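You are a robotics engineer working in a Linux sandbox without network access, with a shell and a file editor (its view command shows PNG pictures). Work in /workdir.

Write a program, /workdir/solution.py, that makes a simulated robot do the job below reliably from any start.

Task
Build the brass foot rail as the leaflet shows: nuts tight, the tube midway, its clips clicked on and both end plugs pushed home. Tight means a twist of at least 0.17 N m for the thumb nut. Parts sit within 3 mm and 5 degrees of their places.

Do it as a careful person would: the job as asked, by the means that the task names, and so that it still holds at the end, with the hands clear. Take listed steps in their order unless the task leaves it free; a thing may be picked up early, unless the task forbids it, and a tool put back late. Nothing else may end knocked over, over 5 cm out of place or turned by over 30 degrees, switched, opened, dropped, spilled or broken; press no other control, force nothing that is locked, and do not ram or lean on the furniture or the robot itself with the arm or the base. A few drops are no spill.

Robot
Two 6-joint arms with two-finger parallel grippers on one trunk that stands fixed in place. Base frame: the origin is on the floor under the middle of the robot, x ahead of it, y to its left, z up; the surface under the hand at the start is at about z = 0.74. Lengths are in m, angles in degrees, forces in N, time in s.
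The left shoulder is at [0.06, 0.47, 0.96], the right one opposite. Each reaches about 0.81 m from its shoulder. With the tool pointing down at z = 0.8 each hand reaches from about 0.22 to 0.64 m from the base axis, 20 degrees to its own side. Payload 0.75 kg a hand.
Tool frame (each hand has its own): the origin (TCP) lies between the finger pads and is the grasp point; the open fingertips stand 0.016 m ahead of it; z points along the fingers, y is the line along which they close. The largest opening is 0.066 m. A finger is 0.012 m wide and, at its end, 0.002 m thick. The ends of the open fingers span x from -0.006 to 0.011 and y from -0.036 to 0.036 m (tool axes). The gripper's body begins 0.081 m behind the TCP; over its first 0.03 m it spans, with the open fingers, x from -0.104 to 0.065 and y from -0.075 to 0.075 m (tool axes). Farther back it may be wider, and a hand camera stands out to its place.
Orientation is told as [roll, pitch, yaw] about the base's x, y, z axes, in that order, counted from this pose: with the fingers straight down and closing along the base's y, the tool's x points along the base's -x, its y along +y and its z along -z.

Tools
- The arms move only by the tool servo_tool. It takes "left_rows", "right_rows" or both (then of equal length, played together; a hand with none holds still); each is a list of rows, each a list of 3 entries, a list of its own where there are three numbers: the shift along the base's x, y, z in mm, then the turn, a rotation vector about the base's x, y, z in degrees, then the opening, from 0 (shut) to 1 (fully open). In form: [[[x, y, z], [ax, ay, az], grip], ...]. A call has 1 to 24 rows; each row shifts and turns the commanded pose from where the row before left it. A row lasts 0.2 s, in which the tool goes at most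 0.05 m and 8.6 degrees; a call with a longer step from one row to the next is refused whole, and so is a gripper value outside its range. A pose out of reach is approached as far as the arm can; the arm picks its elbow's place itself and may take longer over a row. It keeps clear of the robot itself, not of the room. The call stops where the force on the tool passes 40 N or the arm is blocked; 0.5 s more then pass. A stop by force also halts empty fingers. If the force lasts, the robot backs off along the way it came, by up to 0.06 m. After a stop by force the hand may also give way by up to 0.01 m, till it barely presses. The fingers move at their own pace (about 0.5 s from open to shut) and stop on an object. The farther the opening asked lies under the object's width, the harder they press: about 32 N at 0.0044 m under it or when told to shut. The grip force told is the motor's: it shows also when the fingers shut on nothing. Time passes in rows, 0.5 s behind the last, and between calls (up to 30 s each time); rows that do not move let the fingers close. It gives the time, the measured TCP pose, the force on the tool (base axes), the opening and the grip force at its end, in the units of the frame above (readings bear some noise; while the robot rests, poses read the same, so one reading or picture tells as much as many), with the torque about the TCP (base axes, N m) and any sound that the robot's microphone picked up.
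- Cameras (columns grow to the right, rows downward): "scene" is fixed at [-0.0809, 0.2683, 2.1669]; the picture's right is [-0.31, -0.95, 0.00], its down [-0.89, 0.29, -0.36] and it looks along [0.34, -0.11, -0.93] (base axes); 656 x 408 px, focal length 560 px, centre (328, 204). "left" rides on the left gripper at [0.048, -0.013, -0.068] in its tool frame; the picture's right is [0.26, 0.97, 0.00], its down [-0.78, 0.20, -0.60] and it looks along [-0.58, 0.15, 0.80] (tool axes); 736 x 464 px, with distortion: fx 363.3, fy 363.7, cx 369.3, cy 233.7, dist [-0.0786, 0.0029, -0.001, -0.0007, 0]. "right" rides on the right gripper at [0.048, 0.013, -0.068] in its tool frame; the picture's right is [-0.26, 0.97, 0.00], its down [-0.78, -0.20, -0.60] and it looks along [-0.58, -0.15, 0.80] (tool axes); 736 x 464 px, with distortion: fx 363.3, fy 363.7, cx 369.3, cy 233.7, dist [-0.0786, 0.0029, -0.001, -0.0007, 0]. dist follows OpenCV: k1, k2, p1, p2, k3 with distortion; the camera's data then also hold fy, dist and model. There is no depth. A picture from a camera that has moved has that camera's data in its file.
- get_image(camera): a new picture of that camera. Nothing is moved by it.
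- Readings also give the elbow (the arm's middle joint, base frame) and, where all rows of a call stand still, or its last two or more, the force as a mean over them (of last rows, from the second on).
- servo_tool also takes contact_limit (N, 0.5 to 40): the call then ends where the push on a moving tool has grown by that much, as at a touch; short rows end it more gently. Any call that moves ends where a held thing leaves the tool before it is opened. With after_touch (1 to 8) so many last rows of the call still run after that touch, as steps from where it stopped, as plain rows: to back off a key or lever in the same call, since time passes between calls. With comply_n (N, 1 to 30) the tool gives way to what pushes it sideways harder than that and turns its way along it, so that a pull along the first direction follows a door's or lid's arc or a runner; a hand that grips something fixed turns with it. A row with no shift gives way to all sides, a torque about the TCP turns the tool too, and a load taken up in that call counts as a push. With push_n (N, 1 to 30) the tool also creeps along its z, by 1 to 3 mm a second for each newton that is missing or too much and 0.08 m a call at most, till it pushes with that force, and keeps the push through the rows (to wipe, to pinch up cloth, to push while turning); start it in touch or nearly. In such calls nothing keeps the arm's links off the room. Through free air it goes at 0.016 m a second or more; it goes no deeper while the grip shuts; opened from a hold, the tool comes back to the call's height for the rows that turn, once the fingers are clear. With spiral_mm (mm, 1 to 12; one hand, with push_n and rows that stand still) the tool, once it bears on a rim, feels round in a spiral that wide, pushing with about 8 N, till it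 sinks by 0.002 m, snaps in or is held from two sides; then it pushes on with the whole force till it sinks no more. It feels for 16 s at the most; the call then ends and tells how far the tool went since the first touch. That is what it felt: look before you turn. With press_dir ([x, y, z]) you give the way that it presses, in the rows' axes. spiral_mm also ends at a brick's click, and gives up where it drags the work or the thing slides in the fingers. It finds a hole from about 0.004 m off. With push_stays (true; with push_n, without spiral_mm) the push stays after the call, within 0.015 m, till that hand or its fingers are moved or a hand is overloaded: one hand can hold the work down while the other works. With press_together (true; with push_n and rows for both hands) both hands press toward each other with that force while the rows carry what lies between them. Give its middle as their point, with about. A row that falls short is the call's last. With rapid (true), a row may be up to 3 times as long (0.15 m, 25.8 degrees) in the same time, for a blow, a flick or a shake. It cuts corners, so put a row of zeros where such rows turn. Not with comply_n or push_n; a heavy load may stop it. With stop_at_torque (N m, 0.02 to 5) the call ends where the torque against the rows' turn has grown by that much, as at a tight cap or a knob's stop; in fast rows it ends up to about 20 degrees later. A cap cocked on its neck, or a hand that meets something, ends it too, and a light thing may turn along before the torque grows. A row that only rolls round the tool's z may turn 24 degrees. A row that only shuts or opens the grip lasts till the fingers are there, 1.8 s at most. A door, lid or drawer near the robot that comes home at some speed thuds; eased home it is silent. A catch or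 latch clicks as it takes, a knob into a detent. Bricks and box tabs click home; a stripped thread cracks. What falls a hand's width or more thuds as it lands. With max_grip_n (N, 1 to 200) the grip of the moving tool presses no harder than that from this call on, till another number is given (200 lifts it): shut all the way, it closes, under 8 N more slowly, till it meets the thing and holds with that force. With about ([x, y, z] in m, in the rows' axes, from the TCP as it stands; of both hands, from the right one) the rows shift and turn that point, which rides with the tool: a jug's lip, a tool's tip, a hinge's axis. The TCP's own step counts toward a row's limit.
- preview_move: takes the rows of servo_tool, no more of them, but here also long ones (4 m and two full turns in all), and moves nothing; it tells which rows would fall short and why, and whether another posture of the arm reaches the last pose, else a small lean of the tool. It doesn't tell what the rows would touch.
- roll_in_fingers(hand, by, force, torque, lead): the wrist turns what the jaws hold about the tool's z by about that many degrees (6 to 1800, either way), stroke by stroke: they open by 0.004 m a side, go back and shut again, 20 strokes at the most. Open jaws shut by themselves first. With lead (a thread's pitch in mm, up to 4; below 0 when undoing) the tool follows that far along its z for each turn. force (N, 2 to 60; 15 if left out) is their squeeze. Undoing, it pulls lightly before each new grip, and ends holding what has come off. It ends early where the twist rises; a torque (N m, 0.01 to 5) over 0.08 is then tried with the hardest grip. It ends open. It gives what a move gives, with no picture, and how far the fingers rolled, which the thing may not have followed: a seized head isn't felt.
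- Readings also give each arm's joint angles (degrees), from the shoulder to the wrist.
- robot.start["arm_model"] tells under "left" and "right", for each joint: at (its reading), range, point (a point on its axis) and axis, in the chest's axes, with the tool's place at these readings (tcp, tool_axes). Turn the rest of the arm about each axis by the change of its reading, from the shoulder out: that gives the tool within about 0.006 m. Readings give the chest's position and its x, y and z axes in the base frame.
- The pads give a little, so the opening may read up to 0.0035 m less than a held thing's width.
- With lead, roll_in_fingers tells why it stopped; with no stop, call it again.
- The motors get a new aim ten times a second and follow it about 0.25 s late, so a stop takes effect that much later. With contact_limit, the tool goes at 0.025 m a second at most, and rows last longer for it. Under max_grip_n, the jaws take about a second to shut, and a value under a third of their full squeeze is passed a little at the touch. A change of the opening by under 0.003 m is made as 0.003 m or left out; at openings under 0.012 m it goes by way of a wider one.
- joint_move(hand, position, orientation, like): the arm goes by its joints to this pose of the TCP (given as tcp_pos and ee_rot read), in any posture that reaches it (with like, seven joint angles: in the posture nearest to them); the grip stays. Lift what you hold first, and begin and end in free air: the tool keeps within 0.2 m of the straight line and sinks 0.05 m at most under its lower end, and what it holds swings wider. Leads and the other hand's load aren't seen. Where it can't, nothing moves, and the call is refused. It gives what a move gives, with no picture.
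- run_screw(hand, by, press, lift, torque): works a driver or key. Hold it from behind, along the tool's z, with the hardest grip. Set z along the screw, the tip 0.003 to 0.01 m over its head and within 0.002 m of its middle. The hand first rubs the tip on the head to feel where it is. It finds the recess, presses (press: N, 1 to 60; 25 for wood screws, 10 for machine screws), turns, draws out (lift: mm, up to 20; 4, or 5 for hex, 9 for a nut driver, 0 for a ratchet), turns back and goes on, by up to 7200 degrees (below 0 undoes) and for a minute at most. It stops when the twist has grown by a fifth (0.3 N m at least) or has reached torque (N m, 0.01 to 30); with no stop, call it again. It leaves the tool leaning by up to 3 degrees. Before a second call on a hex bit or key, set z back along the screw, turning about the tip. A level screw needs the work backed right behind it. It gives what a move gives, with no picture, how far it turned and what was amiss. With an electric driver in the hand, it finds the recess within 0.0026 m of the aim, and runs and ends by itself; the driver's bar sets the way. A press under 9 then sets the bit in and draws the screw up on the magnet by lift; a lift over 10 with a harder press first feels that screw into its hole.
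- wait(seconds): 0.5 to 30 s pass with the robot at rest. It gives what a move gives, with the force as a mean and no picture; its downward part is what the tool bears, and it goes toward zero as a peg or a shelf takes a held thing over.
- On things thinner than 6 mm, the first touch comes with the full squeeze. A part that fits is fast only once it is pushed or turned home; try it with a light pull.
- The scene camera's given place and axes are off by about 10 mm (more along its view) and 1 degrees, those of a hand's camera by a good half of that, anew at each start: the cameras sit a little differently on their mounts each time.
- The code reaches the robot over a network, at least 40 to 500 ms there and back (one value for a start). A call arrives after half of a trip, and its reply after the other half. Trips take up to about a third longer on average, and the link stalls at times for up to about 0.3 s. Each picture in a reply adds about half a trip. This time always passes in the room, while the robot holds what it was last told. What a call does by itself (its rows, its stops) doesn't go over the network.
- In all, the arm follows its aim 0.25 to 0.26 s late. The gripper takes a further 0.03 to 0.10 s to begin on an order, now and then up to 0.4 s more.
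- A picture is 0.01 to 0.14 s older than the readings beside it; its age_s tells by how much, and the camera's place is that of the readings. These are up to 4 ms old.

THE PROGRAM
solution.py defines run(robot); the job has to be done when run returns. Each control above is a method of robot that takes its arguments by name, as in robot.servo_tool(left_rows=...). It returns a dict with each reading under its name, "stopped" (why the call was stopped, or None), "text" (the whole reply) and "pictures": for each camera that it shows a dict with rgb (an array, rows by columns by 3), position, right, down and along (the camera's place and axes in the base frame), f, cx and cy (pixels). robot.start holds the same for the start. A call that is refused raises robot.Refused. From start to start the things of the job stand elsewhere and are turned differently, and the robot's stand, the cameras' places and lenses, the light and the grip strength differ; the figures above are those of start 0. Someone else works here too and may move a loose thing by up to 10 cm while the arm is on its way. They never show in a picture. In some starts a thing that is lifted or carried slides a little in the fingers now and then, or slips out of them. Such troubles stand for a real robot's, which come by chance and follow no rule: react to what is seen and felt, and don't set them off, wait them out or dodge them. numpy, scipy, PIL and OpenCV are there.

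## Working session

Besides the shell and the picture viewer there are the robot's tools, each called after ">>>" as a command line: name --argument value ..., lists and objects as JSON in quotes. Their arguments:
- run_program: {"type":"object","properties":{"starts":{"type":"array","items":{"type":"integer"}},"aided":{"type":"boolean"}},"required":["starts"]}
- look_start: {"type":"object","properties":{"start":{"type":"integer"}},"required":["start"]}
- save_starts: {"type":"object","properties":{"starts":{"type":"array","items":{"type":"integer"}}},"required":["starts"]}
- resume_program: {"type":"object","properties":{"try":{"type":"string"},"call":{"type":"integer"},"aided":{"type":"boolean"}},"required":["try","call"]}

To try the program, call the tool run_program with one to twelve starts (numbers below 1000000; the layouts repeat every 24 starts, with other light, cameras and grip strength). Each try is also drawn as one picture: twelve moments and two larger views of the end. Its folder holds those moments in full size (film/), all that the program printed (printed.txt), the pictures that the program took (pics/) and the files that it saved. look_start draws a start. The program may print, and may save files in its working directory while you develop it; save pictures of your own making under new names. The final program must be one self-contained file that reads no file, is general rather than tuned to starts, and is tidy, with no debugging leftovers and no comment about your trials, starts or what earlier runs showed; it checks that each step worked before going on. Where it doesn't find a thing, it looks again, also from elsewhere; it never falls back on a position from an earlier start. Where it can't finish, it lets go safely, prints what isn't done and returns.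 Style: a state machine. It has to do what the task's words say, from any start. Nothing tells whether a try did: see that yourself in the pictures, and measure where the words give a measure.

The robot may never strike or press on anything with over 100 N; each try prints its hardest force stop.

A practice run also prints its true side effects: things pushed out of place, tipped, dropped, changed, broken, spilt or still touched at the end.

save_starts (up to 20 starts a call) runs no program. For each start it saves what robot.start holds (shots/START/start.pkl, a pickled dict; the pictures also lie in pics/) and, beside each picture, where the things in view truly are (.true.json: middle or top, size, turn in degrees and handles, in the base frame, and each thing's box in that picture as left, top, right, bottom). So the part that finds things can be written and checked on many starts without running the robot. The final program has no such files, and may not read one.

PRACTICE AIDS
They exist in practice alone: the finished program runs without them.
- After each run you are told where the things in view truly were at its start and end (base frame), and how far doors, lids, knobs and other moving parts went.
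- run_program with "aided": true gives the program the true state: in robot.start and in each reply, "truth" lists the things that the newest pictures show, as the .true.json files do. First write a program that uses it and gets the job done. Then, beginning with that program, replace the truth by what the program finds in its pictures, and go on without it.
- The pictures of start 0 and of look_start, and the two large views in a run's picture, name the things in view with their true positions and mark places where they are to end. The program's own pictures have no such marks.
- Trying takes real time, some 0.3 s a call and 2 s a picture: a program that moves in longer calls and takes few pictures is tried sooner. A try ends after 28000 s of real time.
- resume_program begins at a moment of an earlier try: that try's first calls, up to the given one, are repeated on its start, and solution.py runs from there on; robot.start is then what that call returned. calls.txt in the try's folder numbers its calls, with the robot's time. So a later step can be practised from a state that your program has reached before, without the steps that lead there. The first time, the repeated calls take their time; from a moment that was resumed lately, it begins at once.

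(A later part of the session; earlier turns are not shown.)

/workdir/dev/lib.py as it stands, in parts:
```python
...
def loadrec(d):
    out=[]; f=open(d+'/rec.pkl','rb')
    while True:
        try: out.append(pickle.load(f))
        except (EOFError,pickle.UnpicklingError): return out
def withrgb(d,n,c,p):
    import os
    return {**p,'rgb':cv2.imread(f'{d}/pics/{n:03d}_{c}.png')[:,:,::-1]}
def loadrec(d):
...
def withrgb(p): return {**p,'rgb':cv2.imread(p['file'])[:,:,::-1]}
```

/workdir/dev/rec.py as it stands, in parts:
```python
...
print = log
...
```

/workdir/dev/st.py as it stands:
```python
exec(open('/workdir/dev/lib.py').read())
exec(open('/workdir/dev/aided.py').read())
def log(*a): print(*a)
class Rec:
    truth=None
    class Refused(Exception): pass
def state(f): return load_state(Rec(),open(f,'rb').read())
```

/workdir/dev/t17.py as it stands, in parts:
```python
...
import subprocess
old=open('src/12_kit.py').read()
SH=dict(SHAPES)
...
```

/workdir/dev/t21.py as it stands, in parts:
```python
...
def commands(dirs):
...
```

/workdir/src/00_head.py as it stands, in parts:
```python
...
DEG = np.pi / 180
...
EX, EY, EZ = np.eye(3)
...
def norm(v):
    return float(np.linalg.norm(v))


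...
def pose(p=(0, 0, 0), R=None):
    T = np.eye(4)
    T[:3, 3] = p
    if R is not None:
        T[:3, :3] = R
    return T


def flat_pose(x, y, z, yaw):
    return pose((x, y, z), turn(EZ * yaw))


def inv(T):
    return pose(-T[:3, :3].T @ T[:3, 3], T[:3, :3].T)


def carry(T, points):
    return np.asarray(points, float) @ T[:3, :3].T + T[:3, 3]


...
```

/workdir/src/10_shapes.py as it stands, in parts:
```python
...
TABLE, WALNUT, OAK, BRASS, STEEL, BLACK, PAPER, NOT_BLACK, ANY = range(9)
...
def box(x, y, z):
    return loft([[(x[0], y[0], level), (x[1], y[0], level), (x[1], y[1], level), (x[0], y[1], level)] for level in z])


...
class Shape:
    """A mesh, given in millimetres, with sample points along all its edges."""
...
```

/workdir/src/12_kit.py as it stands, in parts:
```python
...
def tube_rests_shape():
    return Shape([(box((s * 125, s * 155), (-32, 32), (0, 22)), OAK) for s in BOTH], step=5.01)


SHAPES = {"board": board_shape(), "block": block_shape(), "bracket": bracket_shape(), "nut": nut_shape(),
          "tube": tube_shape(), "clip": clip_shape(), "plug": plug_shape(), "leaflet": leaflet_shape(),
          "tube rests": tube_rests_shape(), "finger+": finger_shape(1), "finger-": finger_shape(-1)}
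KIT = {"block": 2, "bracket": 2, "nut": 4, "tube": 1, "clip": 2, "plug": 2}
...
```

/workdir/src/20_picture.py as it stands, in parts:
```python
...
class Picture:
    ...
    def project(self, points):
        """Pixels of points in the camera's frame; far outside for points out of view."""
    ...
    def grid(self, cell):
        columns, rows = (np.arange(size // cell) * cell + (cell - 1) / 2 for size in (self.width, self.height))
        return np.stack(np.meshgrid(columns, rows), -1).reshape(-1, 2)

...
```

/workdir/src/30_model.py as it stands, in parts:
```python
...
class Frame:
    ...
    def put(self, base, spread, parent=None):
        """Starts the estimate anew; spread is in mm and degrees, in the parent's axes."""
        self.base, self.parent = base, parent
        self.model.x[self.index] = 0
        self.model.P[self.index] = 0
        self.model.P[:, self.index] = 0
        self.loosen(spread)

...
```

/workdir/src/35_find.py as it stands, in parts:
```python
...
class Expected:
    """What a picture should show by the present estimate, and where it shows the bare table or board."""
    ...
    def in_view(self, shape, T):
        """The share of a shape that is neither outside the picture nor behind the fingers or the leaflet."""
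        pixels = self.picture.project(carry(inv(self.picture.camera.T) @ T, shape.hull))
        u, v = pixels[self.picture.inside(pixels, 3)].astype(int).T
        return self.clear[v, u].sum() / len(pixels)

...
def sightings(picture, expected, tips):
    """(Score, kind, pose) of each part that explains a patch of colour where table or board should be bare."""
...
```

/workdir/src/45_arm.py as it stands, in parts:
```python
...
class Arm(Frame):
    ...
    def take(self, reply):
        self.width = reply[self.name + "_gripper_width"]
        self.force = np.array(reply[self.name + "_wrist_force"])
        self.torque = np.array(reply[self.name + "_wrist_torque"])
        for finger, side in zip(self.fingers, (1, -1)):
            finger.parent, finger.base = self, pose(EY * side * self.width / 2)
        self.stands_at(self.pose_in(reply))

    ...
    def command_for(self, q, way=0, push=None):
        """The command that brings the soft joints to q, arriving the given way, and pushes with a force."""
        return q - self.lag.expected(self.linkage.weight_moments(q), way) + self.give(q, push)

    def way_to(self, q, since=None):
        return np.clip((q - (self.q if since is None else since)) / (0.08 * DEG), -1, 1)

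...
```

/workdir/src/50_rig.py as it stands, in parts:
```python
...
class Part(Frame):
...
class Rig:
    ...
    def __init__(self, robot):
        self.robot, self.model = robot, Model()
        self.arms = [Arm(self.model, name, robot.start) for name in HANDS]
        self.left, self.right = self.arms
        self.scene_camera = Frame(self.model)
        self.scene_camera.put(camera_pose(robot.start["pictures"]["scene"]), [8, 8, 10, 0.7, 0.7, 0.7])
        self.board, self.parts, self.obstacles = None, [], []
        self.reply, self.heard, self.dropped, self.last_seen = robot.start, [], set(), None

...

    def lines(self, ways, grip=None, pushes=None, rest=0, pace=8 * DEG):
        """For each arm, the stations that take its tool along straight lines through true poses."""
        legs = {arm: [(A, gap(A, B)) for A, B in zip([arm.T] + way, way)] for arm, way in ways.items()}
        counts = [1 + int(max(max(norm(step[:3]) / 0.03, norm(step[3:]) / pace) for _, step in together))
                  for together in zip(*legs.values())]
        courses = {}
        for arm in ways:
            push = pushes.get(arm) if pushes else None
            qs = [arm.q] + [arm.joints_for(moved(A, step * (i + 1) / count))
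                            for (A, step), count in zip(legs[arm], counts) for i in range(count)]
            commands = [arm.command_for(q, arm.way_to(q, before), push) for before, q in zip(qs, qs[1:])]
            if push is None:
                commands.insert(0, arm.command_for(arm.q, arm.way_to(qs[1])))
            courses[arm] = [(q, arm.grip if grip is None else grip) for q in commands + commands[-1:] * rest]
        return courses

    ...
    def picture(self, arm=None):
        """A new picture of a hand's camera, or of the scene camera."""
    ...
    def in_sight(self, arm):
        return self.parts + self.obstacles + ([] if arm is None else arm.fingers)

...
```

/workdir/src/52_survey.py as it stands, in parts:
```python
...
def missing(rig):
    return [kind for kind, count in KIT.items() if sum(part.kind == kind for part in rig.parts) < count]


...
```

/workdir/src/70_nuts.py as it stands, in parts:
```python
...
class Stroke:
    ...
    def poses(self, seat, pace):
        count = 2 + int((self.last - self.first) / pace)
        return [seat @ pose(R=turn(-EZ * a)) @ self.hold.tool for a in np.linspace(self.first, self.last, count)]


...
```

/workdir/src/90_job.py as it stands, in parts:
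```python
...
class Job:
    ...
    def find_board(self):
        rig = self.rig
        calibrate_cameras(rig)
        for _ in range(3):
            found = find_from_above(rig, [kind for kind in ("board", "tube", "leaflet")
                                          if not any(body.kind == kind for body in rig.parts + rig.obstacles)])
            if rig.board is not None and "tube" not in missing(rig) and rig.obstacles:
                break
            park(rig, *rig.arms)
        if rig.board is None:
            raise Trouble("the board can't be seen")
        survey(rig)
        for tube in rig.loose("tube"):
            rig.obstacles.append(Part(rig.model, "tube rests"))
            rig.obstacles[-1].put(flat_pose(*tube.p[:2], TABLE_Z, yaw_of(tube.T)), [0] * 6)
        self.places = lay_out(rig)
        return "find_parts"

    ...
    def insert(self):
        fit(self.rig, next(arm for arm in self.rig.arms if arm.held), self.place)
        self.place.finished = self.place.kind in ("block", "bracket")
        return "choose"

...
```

```bash
cd /workdir && grep -n "==" runs/029_start2/log.txt | sed -n 8,40p; awk '/== fasten nut4/,/== fetch nut5/' runs/029_start2/log.txt | grep -v "^  check" | cut -c1-230 | tail -42
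```

```text
44:== insert block0 call 58 clock 110 cpu 33 n 152
53:== fetch block1 call 70 clock 128 cpu 34 n 152
59:== insert block1 call 79 clock 141 cpu 36 n 152
73:== fetch bracket2 call 99 clock 166 cpu 37 n 152
79:== insert bracket2 call 110 clock 182 cpu 38 n 152
88:== fetch bracket3 call 126 clock 202 cpu 40 n 152
96:== fetch bracket3 call 142 clock 227 cpu 43 n 152
102:== insert bracket3 call 151 clock 244 cpu 44 n 152
111:== fetch nut4 call 163 clock 260 cpu 45 n 152
117:== insert nut4 call 171 clock 274 cpu 48 n 152
130:== fasten nut4 call 188 clock 294 cpu 50 n 152
146:== recover nut4 call 219 clock 366 cpu 52 n 152
147:== find_parts nut4 call 220 clock 368 cpu 52 n 152
148:== clear nut4 call 220 clock 368 cpu 52 n 152
149:== fasten nut4 call 220 clock 368 cpu 54 n 152
166:== recover nut4 call 251 clock 440 cpu 56 n 152
167:== find_parts nut4 call 252 clock 442 cpu 56 n 152
168:== clear nut4 call 252 clock 442 cpu 56 n 152
169:== fasten nut4 call 252 clock 442 cpu 57 n 152
187:== fetch nut5 call 287 clock 491 cpu 60 n 152
193:== insert nut5 call 295 clock 509 cpu 62 n 152
206:== fasten nut5 call 318 clock 536 cpu 65 n 152
244:== recover nut5 call 430 clock 737 cpu 69 n 152
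245:== find_parts nut5 call 431 clock 738 cpu 69 n 152
246:== clear nut5 call 431 clock 738 cpu 69 n 152
247:== fasten nut5 call 431 clock 738 cpu 70 n 152
296:== fetch nut6 call 542 clock 933 cpu 77 n 152
302:== insert nut6 call 549 clock 943 cpu 79 n 152
310:== fasten nut6 call 564 clock 962 cpu 80 n 152
366:== recover nut6 call 697 clock 1306 cpu 85 n 152
367:== find_parts nut6 call 698 clock 1308 cpu 85 n 152
368:== clear nut6 call 698 clock 1308 cpu 85 n 152
369:== fasten nut6 call 698 clock 1308 cpu 86 n 152
    stroke 126 of 126 from [-0.35 -0.96 -0.09  0.05  0.02 -0.12] w 0.0199 lag [-0.24  0.77  0.17] M [0.3  0.02 0.09] end [-0.93 -0.42 -0.72]
    stroke 126 of 126 from [-1.06 -0.34 -0.06  0.02 -0.12  0.06] w 0.0207 lag [ 0.08  0.66 -0.02] M [0.23 0.05 0.07] end [-0.24 -0.34 -0.85]
    stroke 126 of 126 from [-0.77 -1.05  0.41 -0.06  0.19 -0.17] w 0.0202 lag [-0.28  0.11  0.66] M [ 0.26 -0.03  0.11] end [-0.48 -0.37  0.06]
  height 3.4 turns 2.8 firm 0 limit 0.2 [([0.51, -0.115, 0.795], 108.0, 0, [0.789, 0.801])]
    stroke 127 of 126 from [ 6.14 -1.72 11.4   0.45 -0.97 -0.13] w 0.0 lag [0.67 0.63 0.37] M [ 0.15 -0.02  0.13] end [14.49 -9.23  6.88]
fasten: the fingers missed the nut
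== recover nut4 call 219 clock 366 cpu 52 n 152
== find_parts nut4 call 220 clock 368 cpu 52 n 152
== clear nut4 call 220 clock 368 cpu 52 n 152
== fasten nut4 call 220 clock 368 cpu 54 n 152
stroke right -12 324 450 1.4
  height 3.9 turns 0.0 firm 0 limit 0.2 [([0.51, -0.115, 0.795], 174.0, 0, [0.789, 0.801])]
    stroke 126 of 126 from [-1.    0.31 -0.42 -0.15  0.3   0.12] w 0.0207 lag [-0.4   0.22  0.79] M [ 0.17 -0.05  0.13] end [ 0.54 -0.43 -0.43]
    stroke 126 of 126 from [-0.07  0.35  0.1  -0.02  0.12 -0.1 ] w 0.0202 lag [-0.06 -0.01  0.3 ] M [0.29 0.05 0.11] end [-0.3  -0.41 -0.3 ]
    stroke 126 of 126 from [ 0.04  0.86  0.15  0.05 -0.2   0.24] w 0.0207 lag [-0.13  0.28  0.38] M [0.17 0.08 0.09] end [ 0.34 -0.4  -0.23]
    stroke 126 of 126 from [-0.15  0.46  0.55  0.03  0.04 -0.12] w 0.0202 lag [-0.07 -0.09  0.34] M [0.24 0.09 0.1 ] end [-0.   -0.42 -0.07]
    stroke 126 of 126 from [-0.36  0.77  0.48  0.   -0.11  0.06] w 0.0207 lag [ 0.01 -0.33  0.13] M [ 0.27 -0.02  0.07] end [ 0.48 -0.43 -0.39]
    stroke 126 of 126 from [-0.7   0.77  0.44 -0.07  0.19  0.23] w 0.0202 lag [-0.4  -0.26  0.71] M [ 0.15 -0.07  0.16] end [ 0.45 -0.4   0.24]
    stroke 126 of 126 from [ 0.05  0.77 -0.07  0.03 -0.32  0.01] w 0.0207 lag [-0.19  0.1   0.39] M [0.19 0.03 0.07] end [ 0.05 -0.38 -0.35]
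    stroke 126 of 126 from [-0.01  0.56  0.98  0.16 -0.34 -0.22] w 0.0202 lag [-0.18  0.29  0.35] M [0.13 0.09 0.1 ] end [-0.22 -0.27  0.5 ]
  height 1.1 turns 2.8 firm 0 limit 0.2 [([0.51, -0.115, 0.793], -108.0, 0, [0.787, 0.799])]
  STOP stopped in row 1 (right hand): the force on the tool passed its limit at 40 N (the readings are from after the stop); the commanded pose is now the measured one
    stroke 1 of 126 from [ 2.92 -0.67  9.18  0.5  -0.69 -0.12] w 0.0 lag [ 0.12 -0.09  0.12] M [ 0.11 -0.05  0.02] end [ 0.25 -3.3  11.51]
fasten: the fingers missed the nut
== recover nut4 call 251 clock 440 cpu 56 n 152
== find_parts nut4 call 252 clock 442 cpu 56 n 152
== clear nut4 call 252 clock 442 cpu 56 n 152
== fasten nut4 call 252 clock 442 cpu 57 n 152
stroke right -12 324 450 1.4
  height 1.1 turns 0.0 firm 0 limit 0.2 [([0.51, -0.115, 0.793], -98.0, 0, [0.787, 0.799])]
    stroke 126 of 126 from [ 0.68  0.18 -0.05  0.03  0.04  0.14] w 0.0202 lag [-0.14 -0.41  0.31] M [0.28 0.04 0.08] end [-0.62 -0.61 -0.72]
    stroke 125 of 126 from [-0.73  0.87 -0.85  0.08 -0.03 -0.27] w 0.0207 lag [-0.   -0.21  0.59] M [ 0.15 -0.02  0.27] end [ 0.52 -0.42 -1.19]
  STOP stopped in row 4 (right hand): the torque grew by the amount asked; the commanded pose is now the measured one
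    stroke 11 of 126 from [-0.47  0.17 -0.49 -0.15  0.18 -0.4 ] w 0.0202 lag [0.04 0.   0.11] M [-0.07 -0.09 -0.2 ] end [-0.87  0.64 -0.11]
  height 0.3 turns 0.73 firm 1 limit 0.2 [([0.51, -0.115, 0.792], 8.0, 0, [0.786, 0.798])]
  STOP stopped in row 5 (right hand): the torque grew by the amount asked; the commanded pose is now the measured one
    stroke 13 of 126 from [-1.06 -0.   -1.03 -0.12  0.09  0.03] w 0.0202 lag [ 0.07 -0.2   0.09] M [ 0.11 -0.07 -0.15] end [-1.28  0.87 -1.82]
  height 0.2 turns 0.77 firm 2 limit 0.2 [([0.51, -0.115, 0.792], 8.0, 0, [0.786, 0.798])]
  STOP stopped in row 5 (right hand): the torque grew by the amount asked; the commanded pose is now the measured one
    stroke 13 of 126 from [-0.4   0.45 -0.73  0.07 -0.03  0.2 ] w 0.0202 lag [0.12 0.11 0.07] M [ 0.11 -0.09 -0.17] end [-0.86 -0.31 -1.39]
  height 0.3 turns 0.8 firm 3 limit 0.2 [([0.51, -0.115, 0.792], 8.0, 0, [0.786, 0.798])]
== fetch nut5 call 287 clock 491 cpu 60 n 152
```

```bash
cd /workdir && grep -c HEARD runs/029_start*/log.txt; sed -n 310,366p runs/029_start2/log.txt | grep -v "^  check" | sed 's/from \[[^]]*\] //; s/; the commanded.*//' | cut -c1-170 | tail -36; sed -n '369,$p' runs/029_start2/log.txt | grep -v "^  check" | sed 's/from \[[^]]*\] //; s/; the commanded.*//' | cut -c1-170 | head -20
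```

```text
runs/029_start10/log.txt:0
runs/029_start2/log.txt:0
runs/029_start9/log.txt:0
    stroke 164 of 165 w 0.0202 lag [-0.05 -0.24  0.6 ] M [-0.11  0.06  0.11] end [ 0.83  0.36 -0.68]
    stroke 164 of 165 w 0.0207 lag [-0.14  0.18  0.5 ] M [0.27 0.06 0.11] end [ 1.7   0.68 -0.78]
    stroke 165 of 165 w 0.0202 lag [ 0.13 -0.4   0.21] M [0.24 0.08 0.11] end [ 0.09  0.19 -0.74]
  height 2.9 turns 5.49 firm 0 limit 0.2 [([0.51, 0.155, 0.792], 53.0, 0, [0.786, 0.798])]
    stroke 165 of 165 w 0.0207 lag [ 0.15 -0.34  0.45] M [0.28 0.01 0.12] end [ 0.44  0.31 -0.84]
  STOP stopped in row 5 (left hand): the torque grew by the amount asked
    stroke 36 of 165 w 0.0202 lag [-0.1   1.1   0.14] M [ 0.01 -0.15 -0.32] end [0.13 0.19 0.62]
  height 2.8 turns 6.04 firm 1 limit 0.2 [([0.51, 0.155, 0.792], -142.0, 0, [0.786, 0.798])]
  STOP stopped in row 4 (left hand): the torque grew by the amount asked
    stroke 8 of 165 w 0.0202 lag [-0.12  0.08  0.1 ] M [ 0.24  0.1  -0.21] end [ 1.8   0.02 -0.09]
  height 2.6 turns 6.06 firm 1 limit 0.25 [([0.51, 0.155, 0.792], -146.0, 0, [0.786, 0.798])]
  STOP stopped in row 6 (left hand): the torque grew by the amount asked
    stroke 48 of 165 w 0.0204 lag [-0.02 -0.11  0.02] M [ 0.03 -0.27 -0.12] end [-1.02  1.22 -0.25]
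  height 3.2 turns 6.2 firm 1 limit 0.3 [([0.51, 0.155, 0.792], -146.0, 0, [0.786, 0.798])]
    stroke 164 of 165 w 0.0207 lag [-0.11  0.01  1.08] M [0.12 0.04 0.31] end [-0.22  0.35 -0.08]
    stroke 164 of 165 w 0.0207 lag [-0.    0.19  0.93] M [0.13 0.03 0.31] end [ 0.71  0.21 -0.64]
    stroke 164 of 165 w 0.0207 lag [-0.03 -0.32  0.85] M [0.14 0.04 0.33] end [ 0.65  0.21 -0.56]
    stroke 164 of 165 w 0.0207 lag [-0.05  0.01  0.93] M [0.08 0.07 0.32] end [ 0.99  0.42 -0.54]
    stroke 164 of 165 w 0.0207 lag [ 0.12 -0.22  0.77] M [ 0.02 -0.11  0.31] end [ 0.35 -0.03 -0.74]
    stroke 164 of 165 w 0.0207 lag [ 0.   -0.14  0.91] M [0.13 0.12 0.35] end [ 0.76  0.41 -0.91]
  height 3.2 turns 8.93 firm 0 limit 0.35 [([0.51, 0.155, 0.792], -149.0, 0, [0.786, 0.798])]
    stroke 164 of 165 w 0.0207 lag [-0.16 -0.15  1.02] M [0.12 0.07 0.34] end [-0.21  0.04 -0.29]
    stroke 164 of 165 w 0.0207 lag [0.12 0.25 0.91] M [0.15 0.03 0.37] end [ 0.22  0.36 -0.34]
    stroke 164 of 165 w 0.0207 lag [0.13 0.21 0.9 ] M [-0.01 -0.11  0.35] end [ 0.36  0.26 -0.56]
    stroke 164 of 165 w 0.0207 lag [-0.27  0.28  1.32] M [0.14 0.   0.41] end [ 0.61  0.29 -0.85]
    stroke 164 of 165 w 0.0207 lag [-0.09  0.36  1.03] M [0.08 0.06 0.38] end [ 1.    0.43 -0.99]
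    stroke 164 of 165 w 0.0207 lag [-0.15  0.84  0.85] M [0.12 0.04 0.36] end [0.29 0.44 0.22]
  height 2.9 turns 11.66 firm 0 limit 0.35 [([0.51, 0.155, 0.792], -152.0, 0, [0.786, 0.798])]
    stroke 164 of 165 w 0.0204 lag [0.05 0.12 0.97] M [0.05 0.06 0.43] end [1.3  0.39 1.58]
    stroke 164 of 165 w 0.0204 lag [-0.13  0.56  1.07] M [-0.04 -0.03  0.38] end [1.36 0.73 2.  ]
    stroke 165 of 165 w 0.0204 lag [0.2  0.69 0.49] M [0.11 0.01 0.37] end [ 0.01  0.34 -0.2 ]
    stroke 164 of 165 w 0.0204 lag [0.06 0.46 0.74] M [ 0.06 -0.04  0.42] end [1.03 0.57 0.33]
    stroke 164 of 165 w 0.0202 lag [-0.05  0.52  0.86] M [0.13 0.12 0.47] end [0.96 0.32 0.37]
    stroke 164 of 165 w 0.0202 lag [-0.01  0.81  0.81] M [0.21 0.07 0.39] end [ 0.29  0.11 -0.08]
fasten: the nut does not come tight
== recover nut6 call 697 clock 1306 cpu 85 n 152
== fasten nut6 call 698 clock 1308 cpu 86 n 152
stroke left 6 87 252 1.0
  height 2.9 turns 0.0 firm 0 limit 0.2 [([0.51, 0.155, 0.792], -155.0, 0, [0.786, 0.798])]
  STOP stopped in row 3 (left hand): the torque grew by the amount asked
    stroke 17 of 165 w 0.0202 lag [-0.11  0.08 -0.04] M [ 0.08  0.1  -0.19] end [ 0.68 -0.07  0.49]
  height 2.9 turns 0.05 firm 1 limit 0.2 [([0.51, 0.155, 0.792], -155.0, 0, [0.786, 0.798])]
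  STOP stopped in row 6 (left hand): the torque grew by the amount asked
    stroke 56 of 165 w 0.0202 lag [-0.    0.02 -0.04] M [-0.02 -0.16 -0.17] end [0.14 0.53 0.1 ]
  height 2.7 turns 0.2 firm 1 limit 0.25 [([0.51, 0.155, 0.792], -155.0, 0, [0.786, 0.798])]
  STOP stopped in row 6 (left hand): the torque grew by the amount asked
    stroke 55 of 165 w 0.0202 lag [-0.01 -0.01 -0.09] M [ 0.   -0.21 -0.08] end [-0.63  1.24 -0.34]
  height 2.7 turns 0.36 firm 1 limit 0.3 [([0.51, 0.155, 0.792], -156.0, 0, [0.786, 0.798])]
    stroke 164 of 165 w 0.0202 lag [-0.1   0.01  1.14] M [0.18 0.02 0.46] end [-0.3  -0.13  0.24]
    stroke 164 of 165 w 0.0202 lag [-0.   -0.09  1.18] M [ 0.18 -0.01  0.43] end [-0.72 -0.06 -0.08]
    stroke 164 of 165 w 0.0202 lag [0.   0.25 1.08] M [0.15 0.1  0.46] end [-0.56 -0.16  0.14]
    stroke 164 of 165 w 0.0202 lag [0.05 0.43 1.07] M [0.1  0.01 0.43] end [-0.74 -0.26 -0.01]
    stroke 164 of 165 w 0.0202 lag [-0.    0.59  0.85] M [0.04 0.07 0.39] end [-0.26  0.13 -0.46]
    stroke 164 of 165 w 0.0202 lag [-0.08  0.46  1.06] M [0.08 0.12 0.4 ] end [-0.67 -0.13 -0.7 ]
  height 2.5 turns 3.09 firm 0 limit 0.35 [([0.51, 0.155, 0.792], -158.0, 0, [0.786, 0.798])]
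    stroke 164 of 165 w 0.0202 lag [-0.    0.66  0.75] M [0.1  0.15 0.42] end [ 0.62  0.52 -0.38]
```

```bash
cd /workdir && grep -n "== fasten\|^stroke\|fasten:" runs/029_start10/log.txt | head -12 | cut -c1-150; awk '/== fasten nut5/{f=1} f' runs/029_start10/log.txt | grep -v "^  check" | sed 's/from \[[^]]*\] //; s/; the commanded.*//; s/lag \[[^]]*\] //' | cut -c1-150 | grep -n "STOP\|height" | head -24; python3 - <<'E'
exec(open('/workdir/dev/lib.py').read())
for d in sorted(glob.glob('runs/*_start*')):
    try: R=loadrec(d)
    except Exception as e: continue
    f=[max(r.get('left_grasp_force',0),r.get('right_grasp_force',0)) for n,a,r in R]
    if f and max(f)>5: print(d, max(f), end='; ')
E
```

```text
144:== fasten nut4 call 215 clock 319 cpu 40 n 158
145:stroke right -18 354 447 2.0
207:== fasten nut5 call 342 clock 549 cpu 48 n 158
208:stroke right 42 267 294 7.6
450:fasten: the nut does not come tight
454:== fasten nut5 call 1161 clock 1829 cpu 59 n 158
455:stroke right 42 267 294 7.6
691:fasten: the nut does not come tight
695:== fasten nut5 call 1868 clock 2964 cpu 71 n 158
696:stroke right 42 267 294 7.6
915:fasten: the nut does not come tight
919:== fasten nut5 call 2550 clock 4072 cpu 80 n 158
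3:  height 8.2 turns 0.0 firm 0 limit 0.2 [([0.61, -0.115, 0.798], 91.0, 0, [0.792, 0.804])]
38:  height 6.4 turns 2.54 firm 0 limit 0.2 [([0.61, -0.115, 0.796], -40.0, 0, [0.79, 0.802])]
73:  height 4.3 turns 5.07 firm 0 limit 0.2 [([0.61, -0.115, 0.793], -171.0, 0, [0.787, 0.799])]
95:  STOP stopped in row 3 (right hand): the torque grew by the amount asked
97:  height 2.8 turns 6.65 firm 1 limit 0.2 [([0.61, -0.115, 0.792], 70.0, 0, [0.786, 0.798])]
128:  STOP stopped in row 4 (right hand): the torque grew by the amount asked
130:  height 2.9 turns 8.89 firm 1 limit 0.25 [([0.61, -0.115, 0.792], 66.0, 0, [0.786, 0.798])]
165:  height 2.7 turns 11.4 firm 0 limit 0.3 [([0.61, -0.115, 0.792], 63.0, 0, [0.786, 0.798])]
201:  height 2.7 turns 13.93 firm 0 limit 0.3 [([0.61, -0.115, 0.792], 61.0, 0, [0.786, 0.798])]
243:  height 2.8 turns 0.0 firm 0 limit 0.2 [([0.61, -0.115, 0.792], 58.0, 0, [0.786, 0.798])]
244:  STOP stopped in row 4 (right hand): the torque grew by the amount asked
246:  height 2.5 turns 0.07 firm 1 limit 0.2 [([0.61, -0.115, 0.792], 58.0, 0, [0.786, 0.798])]
247:  STOP stopped in row 4 (right hand): the torque grew by the amount asked
249:  height 2.7 turns 0.14 firm 1 limit 0.25 [([0.61, -0.115, 0.792], 58.0, 0, [0.786, 0.798])]
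266:  STOP stopped in row 4 (right hand): the torque grew by the amount asked
268:  height 2.9 turns 1.39 firm 1 limit 0.3 [([0.61, -0.115, 0.792], 56.0, 0, [0.786, 0.798])]
277:  STOP stopped in row 4 (right hand): the torque grew by the amount asked
279:  height 2.6 turns 2.05 firm 1 limit 0.35 [([0.61, -0.115, 0.792], 53.0, 0, [0.786, 0.798])]
286:  STOP stopped in row 4 (right hand): the torque grew by the amount asked
288:  height 2.6 turns 2.56 firm 1 limit 0.39999999999999997 [([0.61, -0.115, 0.792], 53.0, 0, [0.786, 0.798])]
324:  height 2.4 turns 5.11 firm 0 limit 0.44999999999999996 [([0.61, -0.115, 0.792], 51.0, 0, [0.786, 0.798])]
360:  height 2.1 turns 7.66 firm 0 limit 0.44999999999999996 [([0.61, -0.115, 0.792], 49.0, 0, [0.786, 0.798])]
396:  height 2.2 turns 10.2 firm 0 limit 0.44999999999999996 [([0.61, -0.115, 0.792], 49.0, 0, [0.786, 0.798])]
432:  height 2.1 turns 12.71 firm 0 limit 0.44999999999999996 [([0.61, -0.115, 0.792], 48.0, 0, [0.786, 0.798])]
runs/007_start2 23.7; runs/007_start6 23.4; runs/007_start9 26.6; runs/011_start9 33.3; runs/012_start9 33.7; runs/013_start9 33.4; runs/014_start9 33.5; runs/016_start9 33.8; runs/017_start9 33.8; runs/018_start9 33.6; runs/020_start9 33.2; runs/021_start9 33.6; runs/022_start9 33.4; runs/023_start9 34.0; runs/024_start9 34.0; runs/025_start9 33.9; runs/026_start9 34.0; runs/027_start9 33.4; runs/029_start10 30.9; runs/029_start2 33.9; runs/029_start9 33.8; 
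```

```bash
cd /workdir && for s in 2 10; do grep "== insert\|settled\|entered\|  miss" runs/029_start$s/log.txt | cut -c1-110 | awk '/==/{printf "\n%s %s:", $3, "";next} /settled/{gsub(/ +/," ");printf "\n   %s",$0;next} {gsub(/ +/," "); printf "%s",$0}' | sed 's/want.*//' | head -24; done
```

```text
block0 :
    settled True [-0.52 -0.16 40.74 0.1 0.05 -0.26] entered [-0.97 -0.18 28.24 -0.34 0.13 0.15] miss [ 0.17 0.72 28.04] 0.38238735378346317 
block1 :
    settled True [ 0.14 -0.42 42.1 0.02 0.09 -0.28] entered [ 2.46 -1.75 37.72 -0.43 -0.65 -0.31] miss [-1.46 -2.31 37.73] 0.8144272208359224 
    settled True [-0.3 -0.08 41.02 -0.1 0.18 -0.04] entered [ 0.59 -0.19 30.87 -0.15 -0.14 -0.07] miss [-0.13 -0.51 31.38] 0.2978533043437975 
bracket2 :
    settled False [-0.95 -1.31 21.48 -0.27 0.23 0.08] entered [ 0.1 -1. 9.67 -0.55 -0.14 0.11] miss [-0.85 0.7 9.65] 1.5194667579922614 
bracket3 :
    settled True [ 0.53 0.4 22.41 -0. -0.09 -0.21] entered [ 0.67 0.1 11.64 -0.16 -0.32 -0.13] miss [-0.29 -0.82 11.41] 0.4068831894783707 
nut4 :
    settled True [ 0.27 0.2 17.68 -0.18 0.02 0.24] entered [ 2.03 2.23 13.82 0.69 -0.65 -0.09] miss [ 2.29 -2.07 13.64] 0.8732378155830863 
    settled True [ 0.08 0.59 18.23 0.13 -0.1 0.01] entered [ 0. 0.03 7.17 0.1 -0.11 -0.04] miss [ 0.14 -0.19 6.87] 0.03457726109103584 
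nut5 :
    settled False [-0.42 -0.85 17.25 -0.1 -0. -0.11] entered [ 0.82 -2.46 13.51 -0.65 -0.47 -0.28] miss [-2.48 -0.75 13.42] 0.7546189703487202 
    settled True [-0.36 0.12 17.21 0.19 0.04 -0.17] entered [ 0.38 -0.15 7.72 -0.14 -0.22 -0.22] miss [ 0.18 -0.19 7.74] 0.15314330253635258 
nut6 :
    settled False [-0.46 0.65 16.55 0.01 0.19 0.01] entered [ 0.45 0.09 7.05 -0.17 -0.07 0.09] miss [ 0.38 -0.1 7.58] 0.10518438519661358 
block0 :
    settled False [ 1.3 -0.24 42.66 0.1 -0.23 -0.16] entered [-0.11 -0.35 30.39 0.11 -0.15 -0.1 ] miss [-1.23 0.56 30.34] 0.2007479411473611 
block1 :
    settled True [-0.37 0.27 39.33 -0.22 0.08 -0.04] entered [ 4.2 -1.71 38.92 -0.69 -1.29 -0.08] miss [-1.82 -4.57 39.22] 1.3415811655092957 
    settled True [ 0.06 -0.09 41.93 -0.32 0.17 0.35] entered [ 0.09 -0.84 33.96 0.01 -0.35 -0.2 ] miss [-0.78 -0.66 33.99] 0.3984616090598899 
    settled False [-1.95 0.09 40.79 0.03 0.02 -0.29] entered [-0.8 0.19 29.26 0.05 -0.36 -0.19] miss [ 0.23 0.09 29.06] 0.5875570396622437 
bracket2 :
    settled False [-1.79 -1.35 20.56 -0.06 0.17 -0.16] entered [-0.38 -0.46 12.74 -0.17 -0.06 0.15] miss [-0.42 0.5 12.44] 0.14650858794815427 
bracket3 :
    settled False [-1.68 2.28 20.26 0.6 0.32 0.08] entered [-0.05 -0.42 12.61 -0.08 -0.18 -0.07] miss [-0.64 0.03 11.93] 0.07653695171203796 
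nut4 :
    settled False [-1.6 -1.21 16.61 -0.23 0.27 0.15] entered [ 0.41 -0.06 10.26 0.08 -0.37 0.01] miss [0.08 0.16 9.96] 0.4070533511996682 
nut5 :
    settled True [ 0.41 0.42 17.56 0.03 0.08 0.28] entered [ 2.51 1.72 16.1 0.34 -0.78 0.2 ] miss [ 0.69 -2.25 16.07] 1.097820541307058 
    settled True [-0.06 0.2 17.56 0.02 -0.05 0.03] entered [-0.12 0.23 9.42 0.04 -0.19 0.11] miss [-0.71 0.29 9.4 ] 0.2990283306307961 
```

```bash
cd /workdir && python3 - <<'E'
import re
def sub(f,a,b):
    s=open(f).read(); assert s.count(a)==1,(f,a,s.count(a)); open(f,'w').write(s.replace(a,b))
sub('src/12_kit.py','''SHAPES = {"board"''','''def trunk_shape():
    """The slab that carries the arms, from the chest."""
    return Shape([(box((-300, 179), (-640, 640), (-260, -124)), BLACK)], step=100)


SHAPES = {"board"''')
sub('src/12_kit.py','''"tube rests": tube_rests_shape(), "finger+"''','''"tube rests": tube_rests_shape(), "trunk": trunk_shape(), "finger+"''')
sub('src/50_rig.py','''        self.board, self.parts, self.obstacles = None, [], []
''','''        self.board, self.parts, self.obstacles = None, [], [Part(self.model, "trunk")]
        self.obstacles[0].put(pose(EZ * robot.start["chest position"][2]), [0] * 6)
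''')
sub('src/50_rig.py','''    def lines(self, ways, grip=None, pushes=None, rest=0, pace=8 * DEG):
        """For each arm, the stations that take its tool along straight lines through true poses."""''','''    def lines(self, ways, grip=None, pushes=None, rest=0, pace=8 * DEG):
        """For each arm, the stations that take up its joints' friction, then lead its tool straight through true poses."""''')
sub('src/50_rig.py','''            if push is None:
                commands.insert(0, arm.command_for(arm.q, arm.way_to(qs[1])))
''','''            commands.insert(0, arm.command_for(arm.q, arm.way_to(qs[1]), push))
''')
sub('src/90_job.py','''            if rig.board is not None and "tube" not in missing(rig) and rig.obstacles:''','''            if len(rig.parts + rig.obstacles) == 4:''')
E
sed -n 1,47p runs/029_start9/log.txt | cut -c1-120
```

```text
== find_board  call 0 clock 0 cpu 1 n 56
fingers left [0.81 0.71] [ 2.12  2.92 -0.21  0.2  -0.09 -0.41]
fingers right [0.74 0.72] [ 5.52  1.8  -6.07 -0.59  0.3   0.11]
from above [('leaflet', 0.87), ('board', 0.78), ('tube', 0.54)]
  new clip 0.86 0.69 [451.23 277.15 740.  ] up
  new clip 0.84 0.75 [566.2  328.09 740.  ] up
  new nut 0.82 0.56 [331.37 -58.31 740.  ] up
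  new block 0.76 0.59 [375.83 264.43 740.  ] up
  new block 0.73 0.58 [376.86 264.63 740.  ] up
  new clip 0.68 0.18 [431.68 421.47 740.  ] up
  new nut 0.68 0.59 [385.7  -51.81 740.  ] up
  new plug 0.65 0.17 [433.04 410.92 740.  ] up
  new plug 0.94 0.63 [ 496.44 -300.1   739.99] up
  new bracket 0.91 0.62 [ 631.29 -377.25  740.  ] up
  new nut 0.76 0.59 [ 523.17 -355.37  740.  ] up
  new nut 0.75 0.23 [ 283.86 -251.46  740.  ] up
  new nut 0.68 0.31 [ 749.77 -205.56  740.  ] up
  new plug 0.84 0.69 [ 311.61 -428.67  739.99] up
  new bracket 0.83 0.68 [ 303.73 -302.49  740.  ] up
  new nut 0.65 0.2 [ 287.13 -281.81  740.  ] up
  new nut 0.64 0.23 [ 323.33 -321.4   740.  ] up
  new clip 0.63 0.2 [439.65 398.39 740.  ] up
  new plug 0.61 0.31 [439.11 404.92 740.  ] up
  new block 0.94 0.73 [400.07 420.92 740.01] up
== find_parts  call 24 clock 33 cpu 10 n 152
search ['nut']
search ['nut']
search ['nut']
search ['nut']
search ['nut']
  new nut 0.63 0.14 [721.57 200.04 740.  ] up
search ['nut']
search ['nut']
  gone nut [ 0.52 -0.36  0.74] 0.5 0.35082957
search ['nut']
search ['nut']
search ['nut']
  new nut 0.77 0.52 [ 523.03 -355.66  740.  ] up
search ['nut']
search ['nut']
search ['nut']
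search ['nut']
search ['nut']
search ['nut']
search ['nut']
search ['nut']
== clear  call 70 clock 97 cpu 22 n 158
```

```bash
cd /workdir && cat > dev/t37.py <<'E'
exec(open('/workdir/dev/st.py').read())
for n in (70,80,102):
    job,_=state(f'runs/029_start9/state_{n}.pkl'); print([(p.kind,(p.p[:2]*1e3).round().tolist()) for p in job.rig.parts if p.kind=='block'])
job,_=state(f'runs/029_start9/state_70.pkl'); rig=job.rig
d='runs/029_start9'; R=[e for e in loadrec(d) if e[0]!='note']
class RB:
    def get_image(s,camera): return {'pictures':{camera:withrgb(s.next)}}
rig.robot=rb=RB(); ims=[]
for i,e in enumerate(R[:70]):
    if e[0]=='servo_tool': rig.take(e[2])
    if e[0]!='get_image' or 'scene' in e[2]['pictures']: continue
    c,p=list(e[2]['pictures'].items())[0]; rb.next=p; arm=getattr(rig,c); pic=rig.picture(arm)
    T=flat_pose(.229,.016,.74,0); ex=Expected(pic,rig.in_sight(arm)); v=ex.in_view(SHAPES['nut'],T)
    if v>0:
        px=pic.project(carry(inv(pic.camera.T),[T[:3,3]]))[0].astype(int)
        S=[(round(s,2),k) for s,k,t in sightings(pic,ex,[('nut',(0,0,0))]) if norm(t[:3,3]-T[:3,3])<.02]
        print(i,c,round(v,2),px,S)
        crop=lambda a:cv2.resize(cv2.getRectSubPix(a.astype(np.float32),(70,70),tuple(map(float,px))),None,fx=2.5,fy=2.5).astype(np.uint8)
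        ims.append(np.vstack([crop(pic.rgb[...,::-1]),crop(np.dstack([pic.material[STEEL],pic.material[STEEL],ex.bare*120]))]))
grid(ims,len(ims))
E
python3 dev/t37.py
```

```text
[('block', [377.0, 265.0]), ('block', [377.0, 265.0]), ('block', [400.0, 421.0])]
[('block', [377.0, 265.0]), ('block', [377.0, 265.0]), ('block', [398.0, 420.0])]
[('block', [377.0, 265.0]), ('block', [377.0, 265.0]), ('block', [460.0, -125.0])]
9 right 0.25 [656  -5] [(0.24, 'nut')]
17 left 1.0 [259 259] [(0.5, 'nut')]
18 right 1.0 [465 285] [(0.32, 'nut')]
41 left 0.28 [228 174] [(0.59, 'nut')]
45 right 0.21 [499 211] []
64 left 0.19 [322  -9] [(0.44, 'nut')]
68 right 0.3 [454  -2] [(0.66, 'nut')]
```

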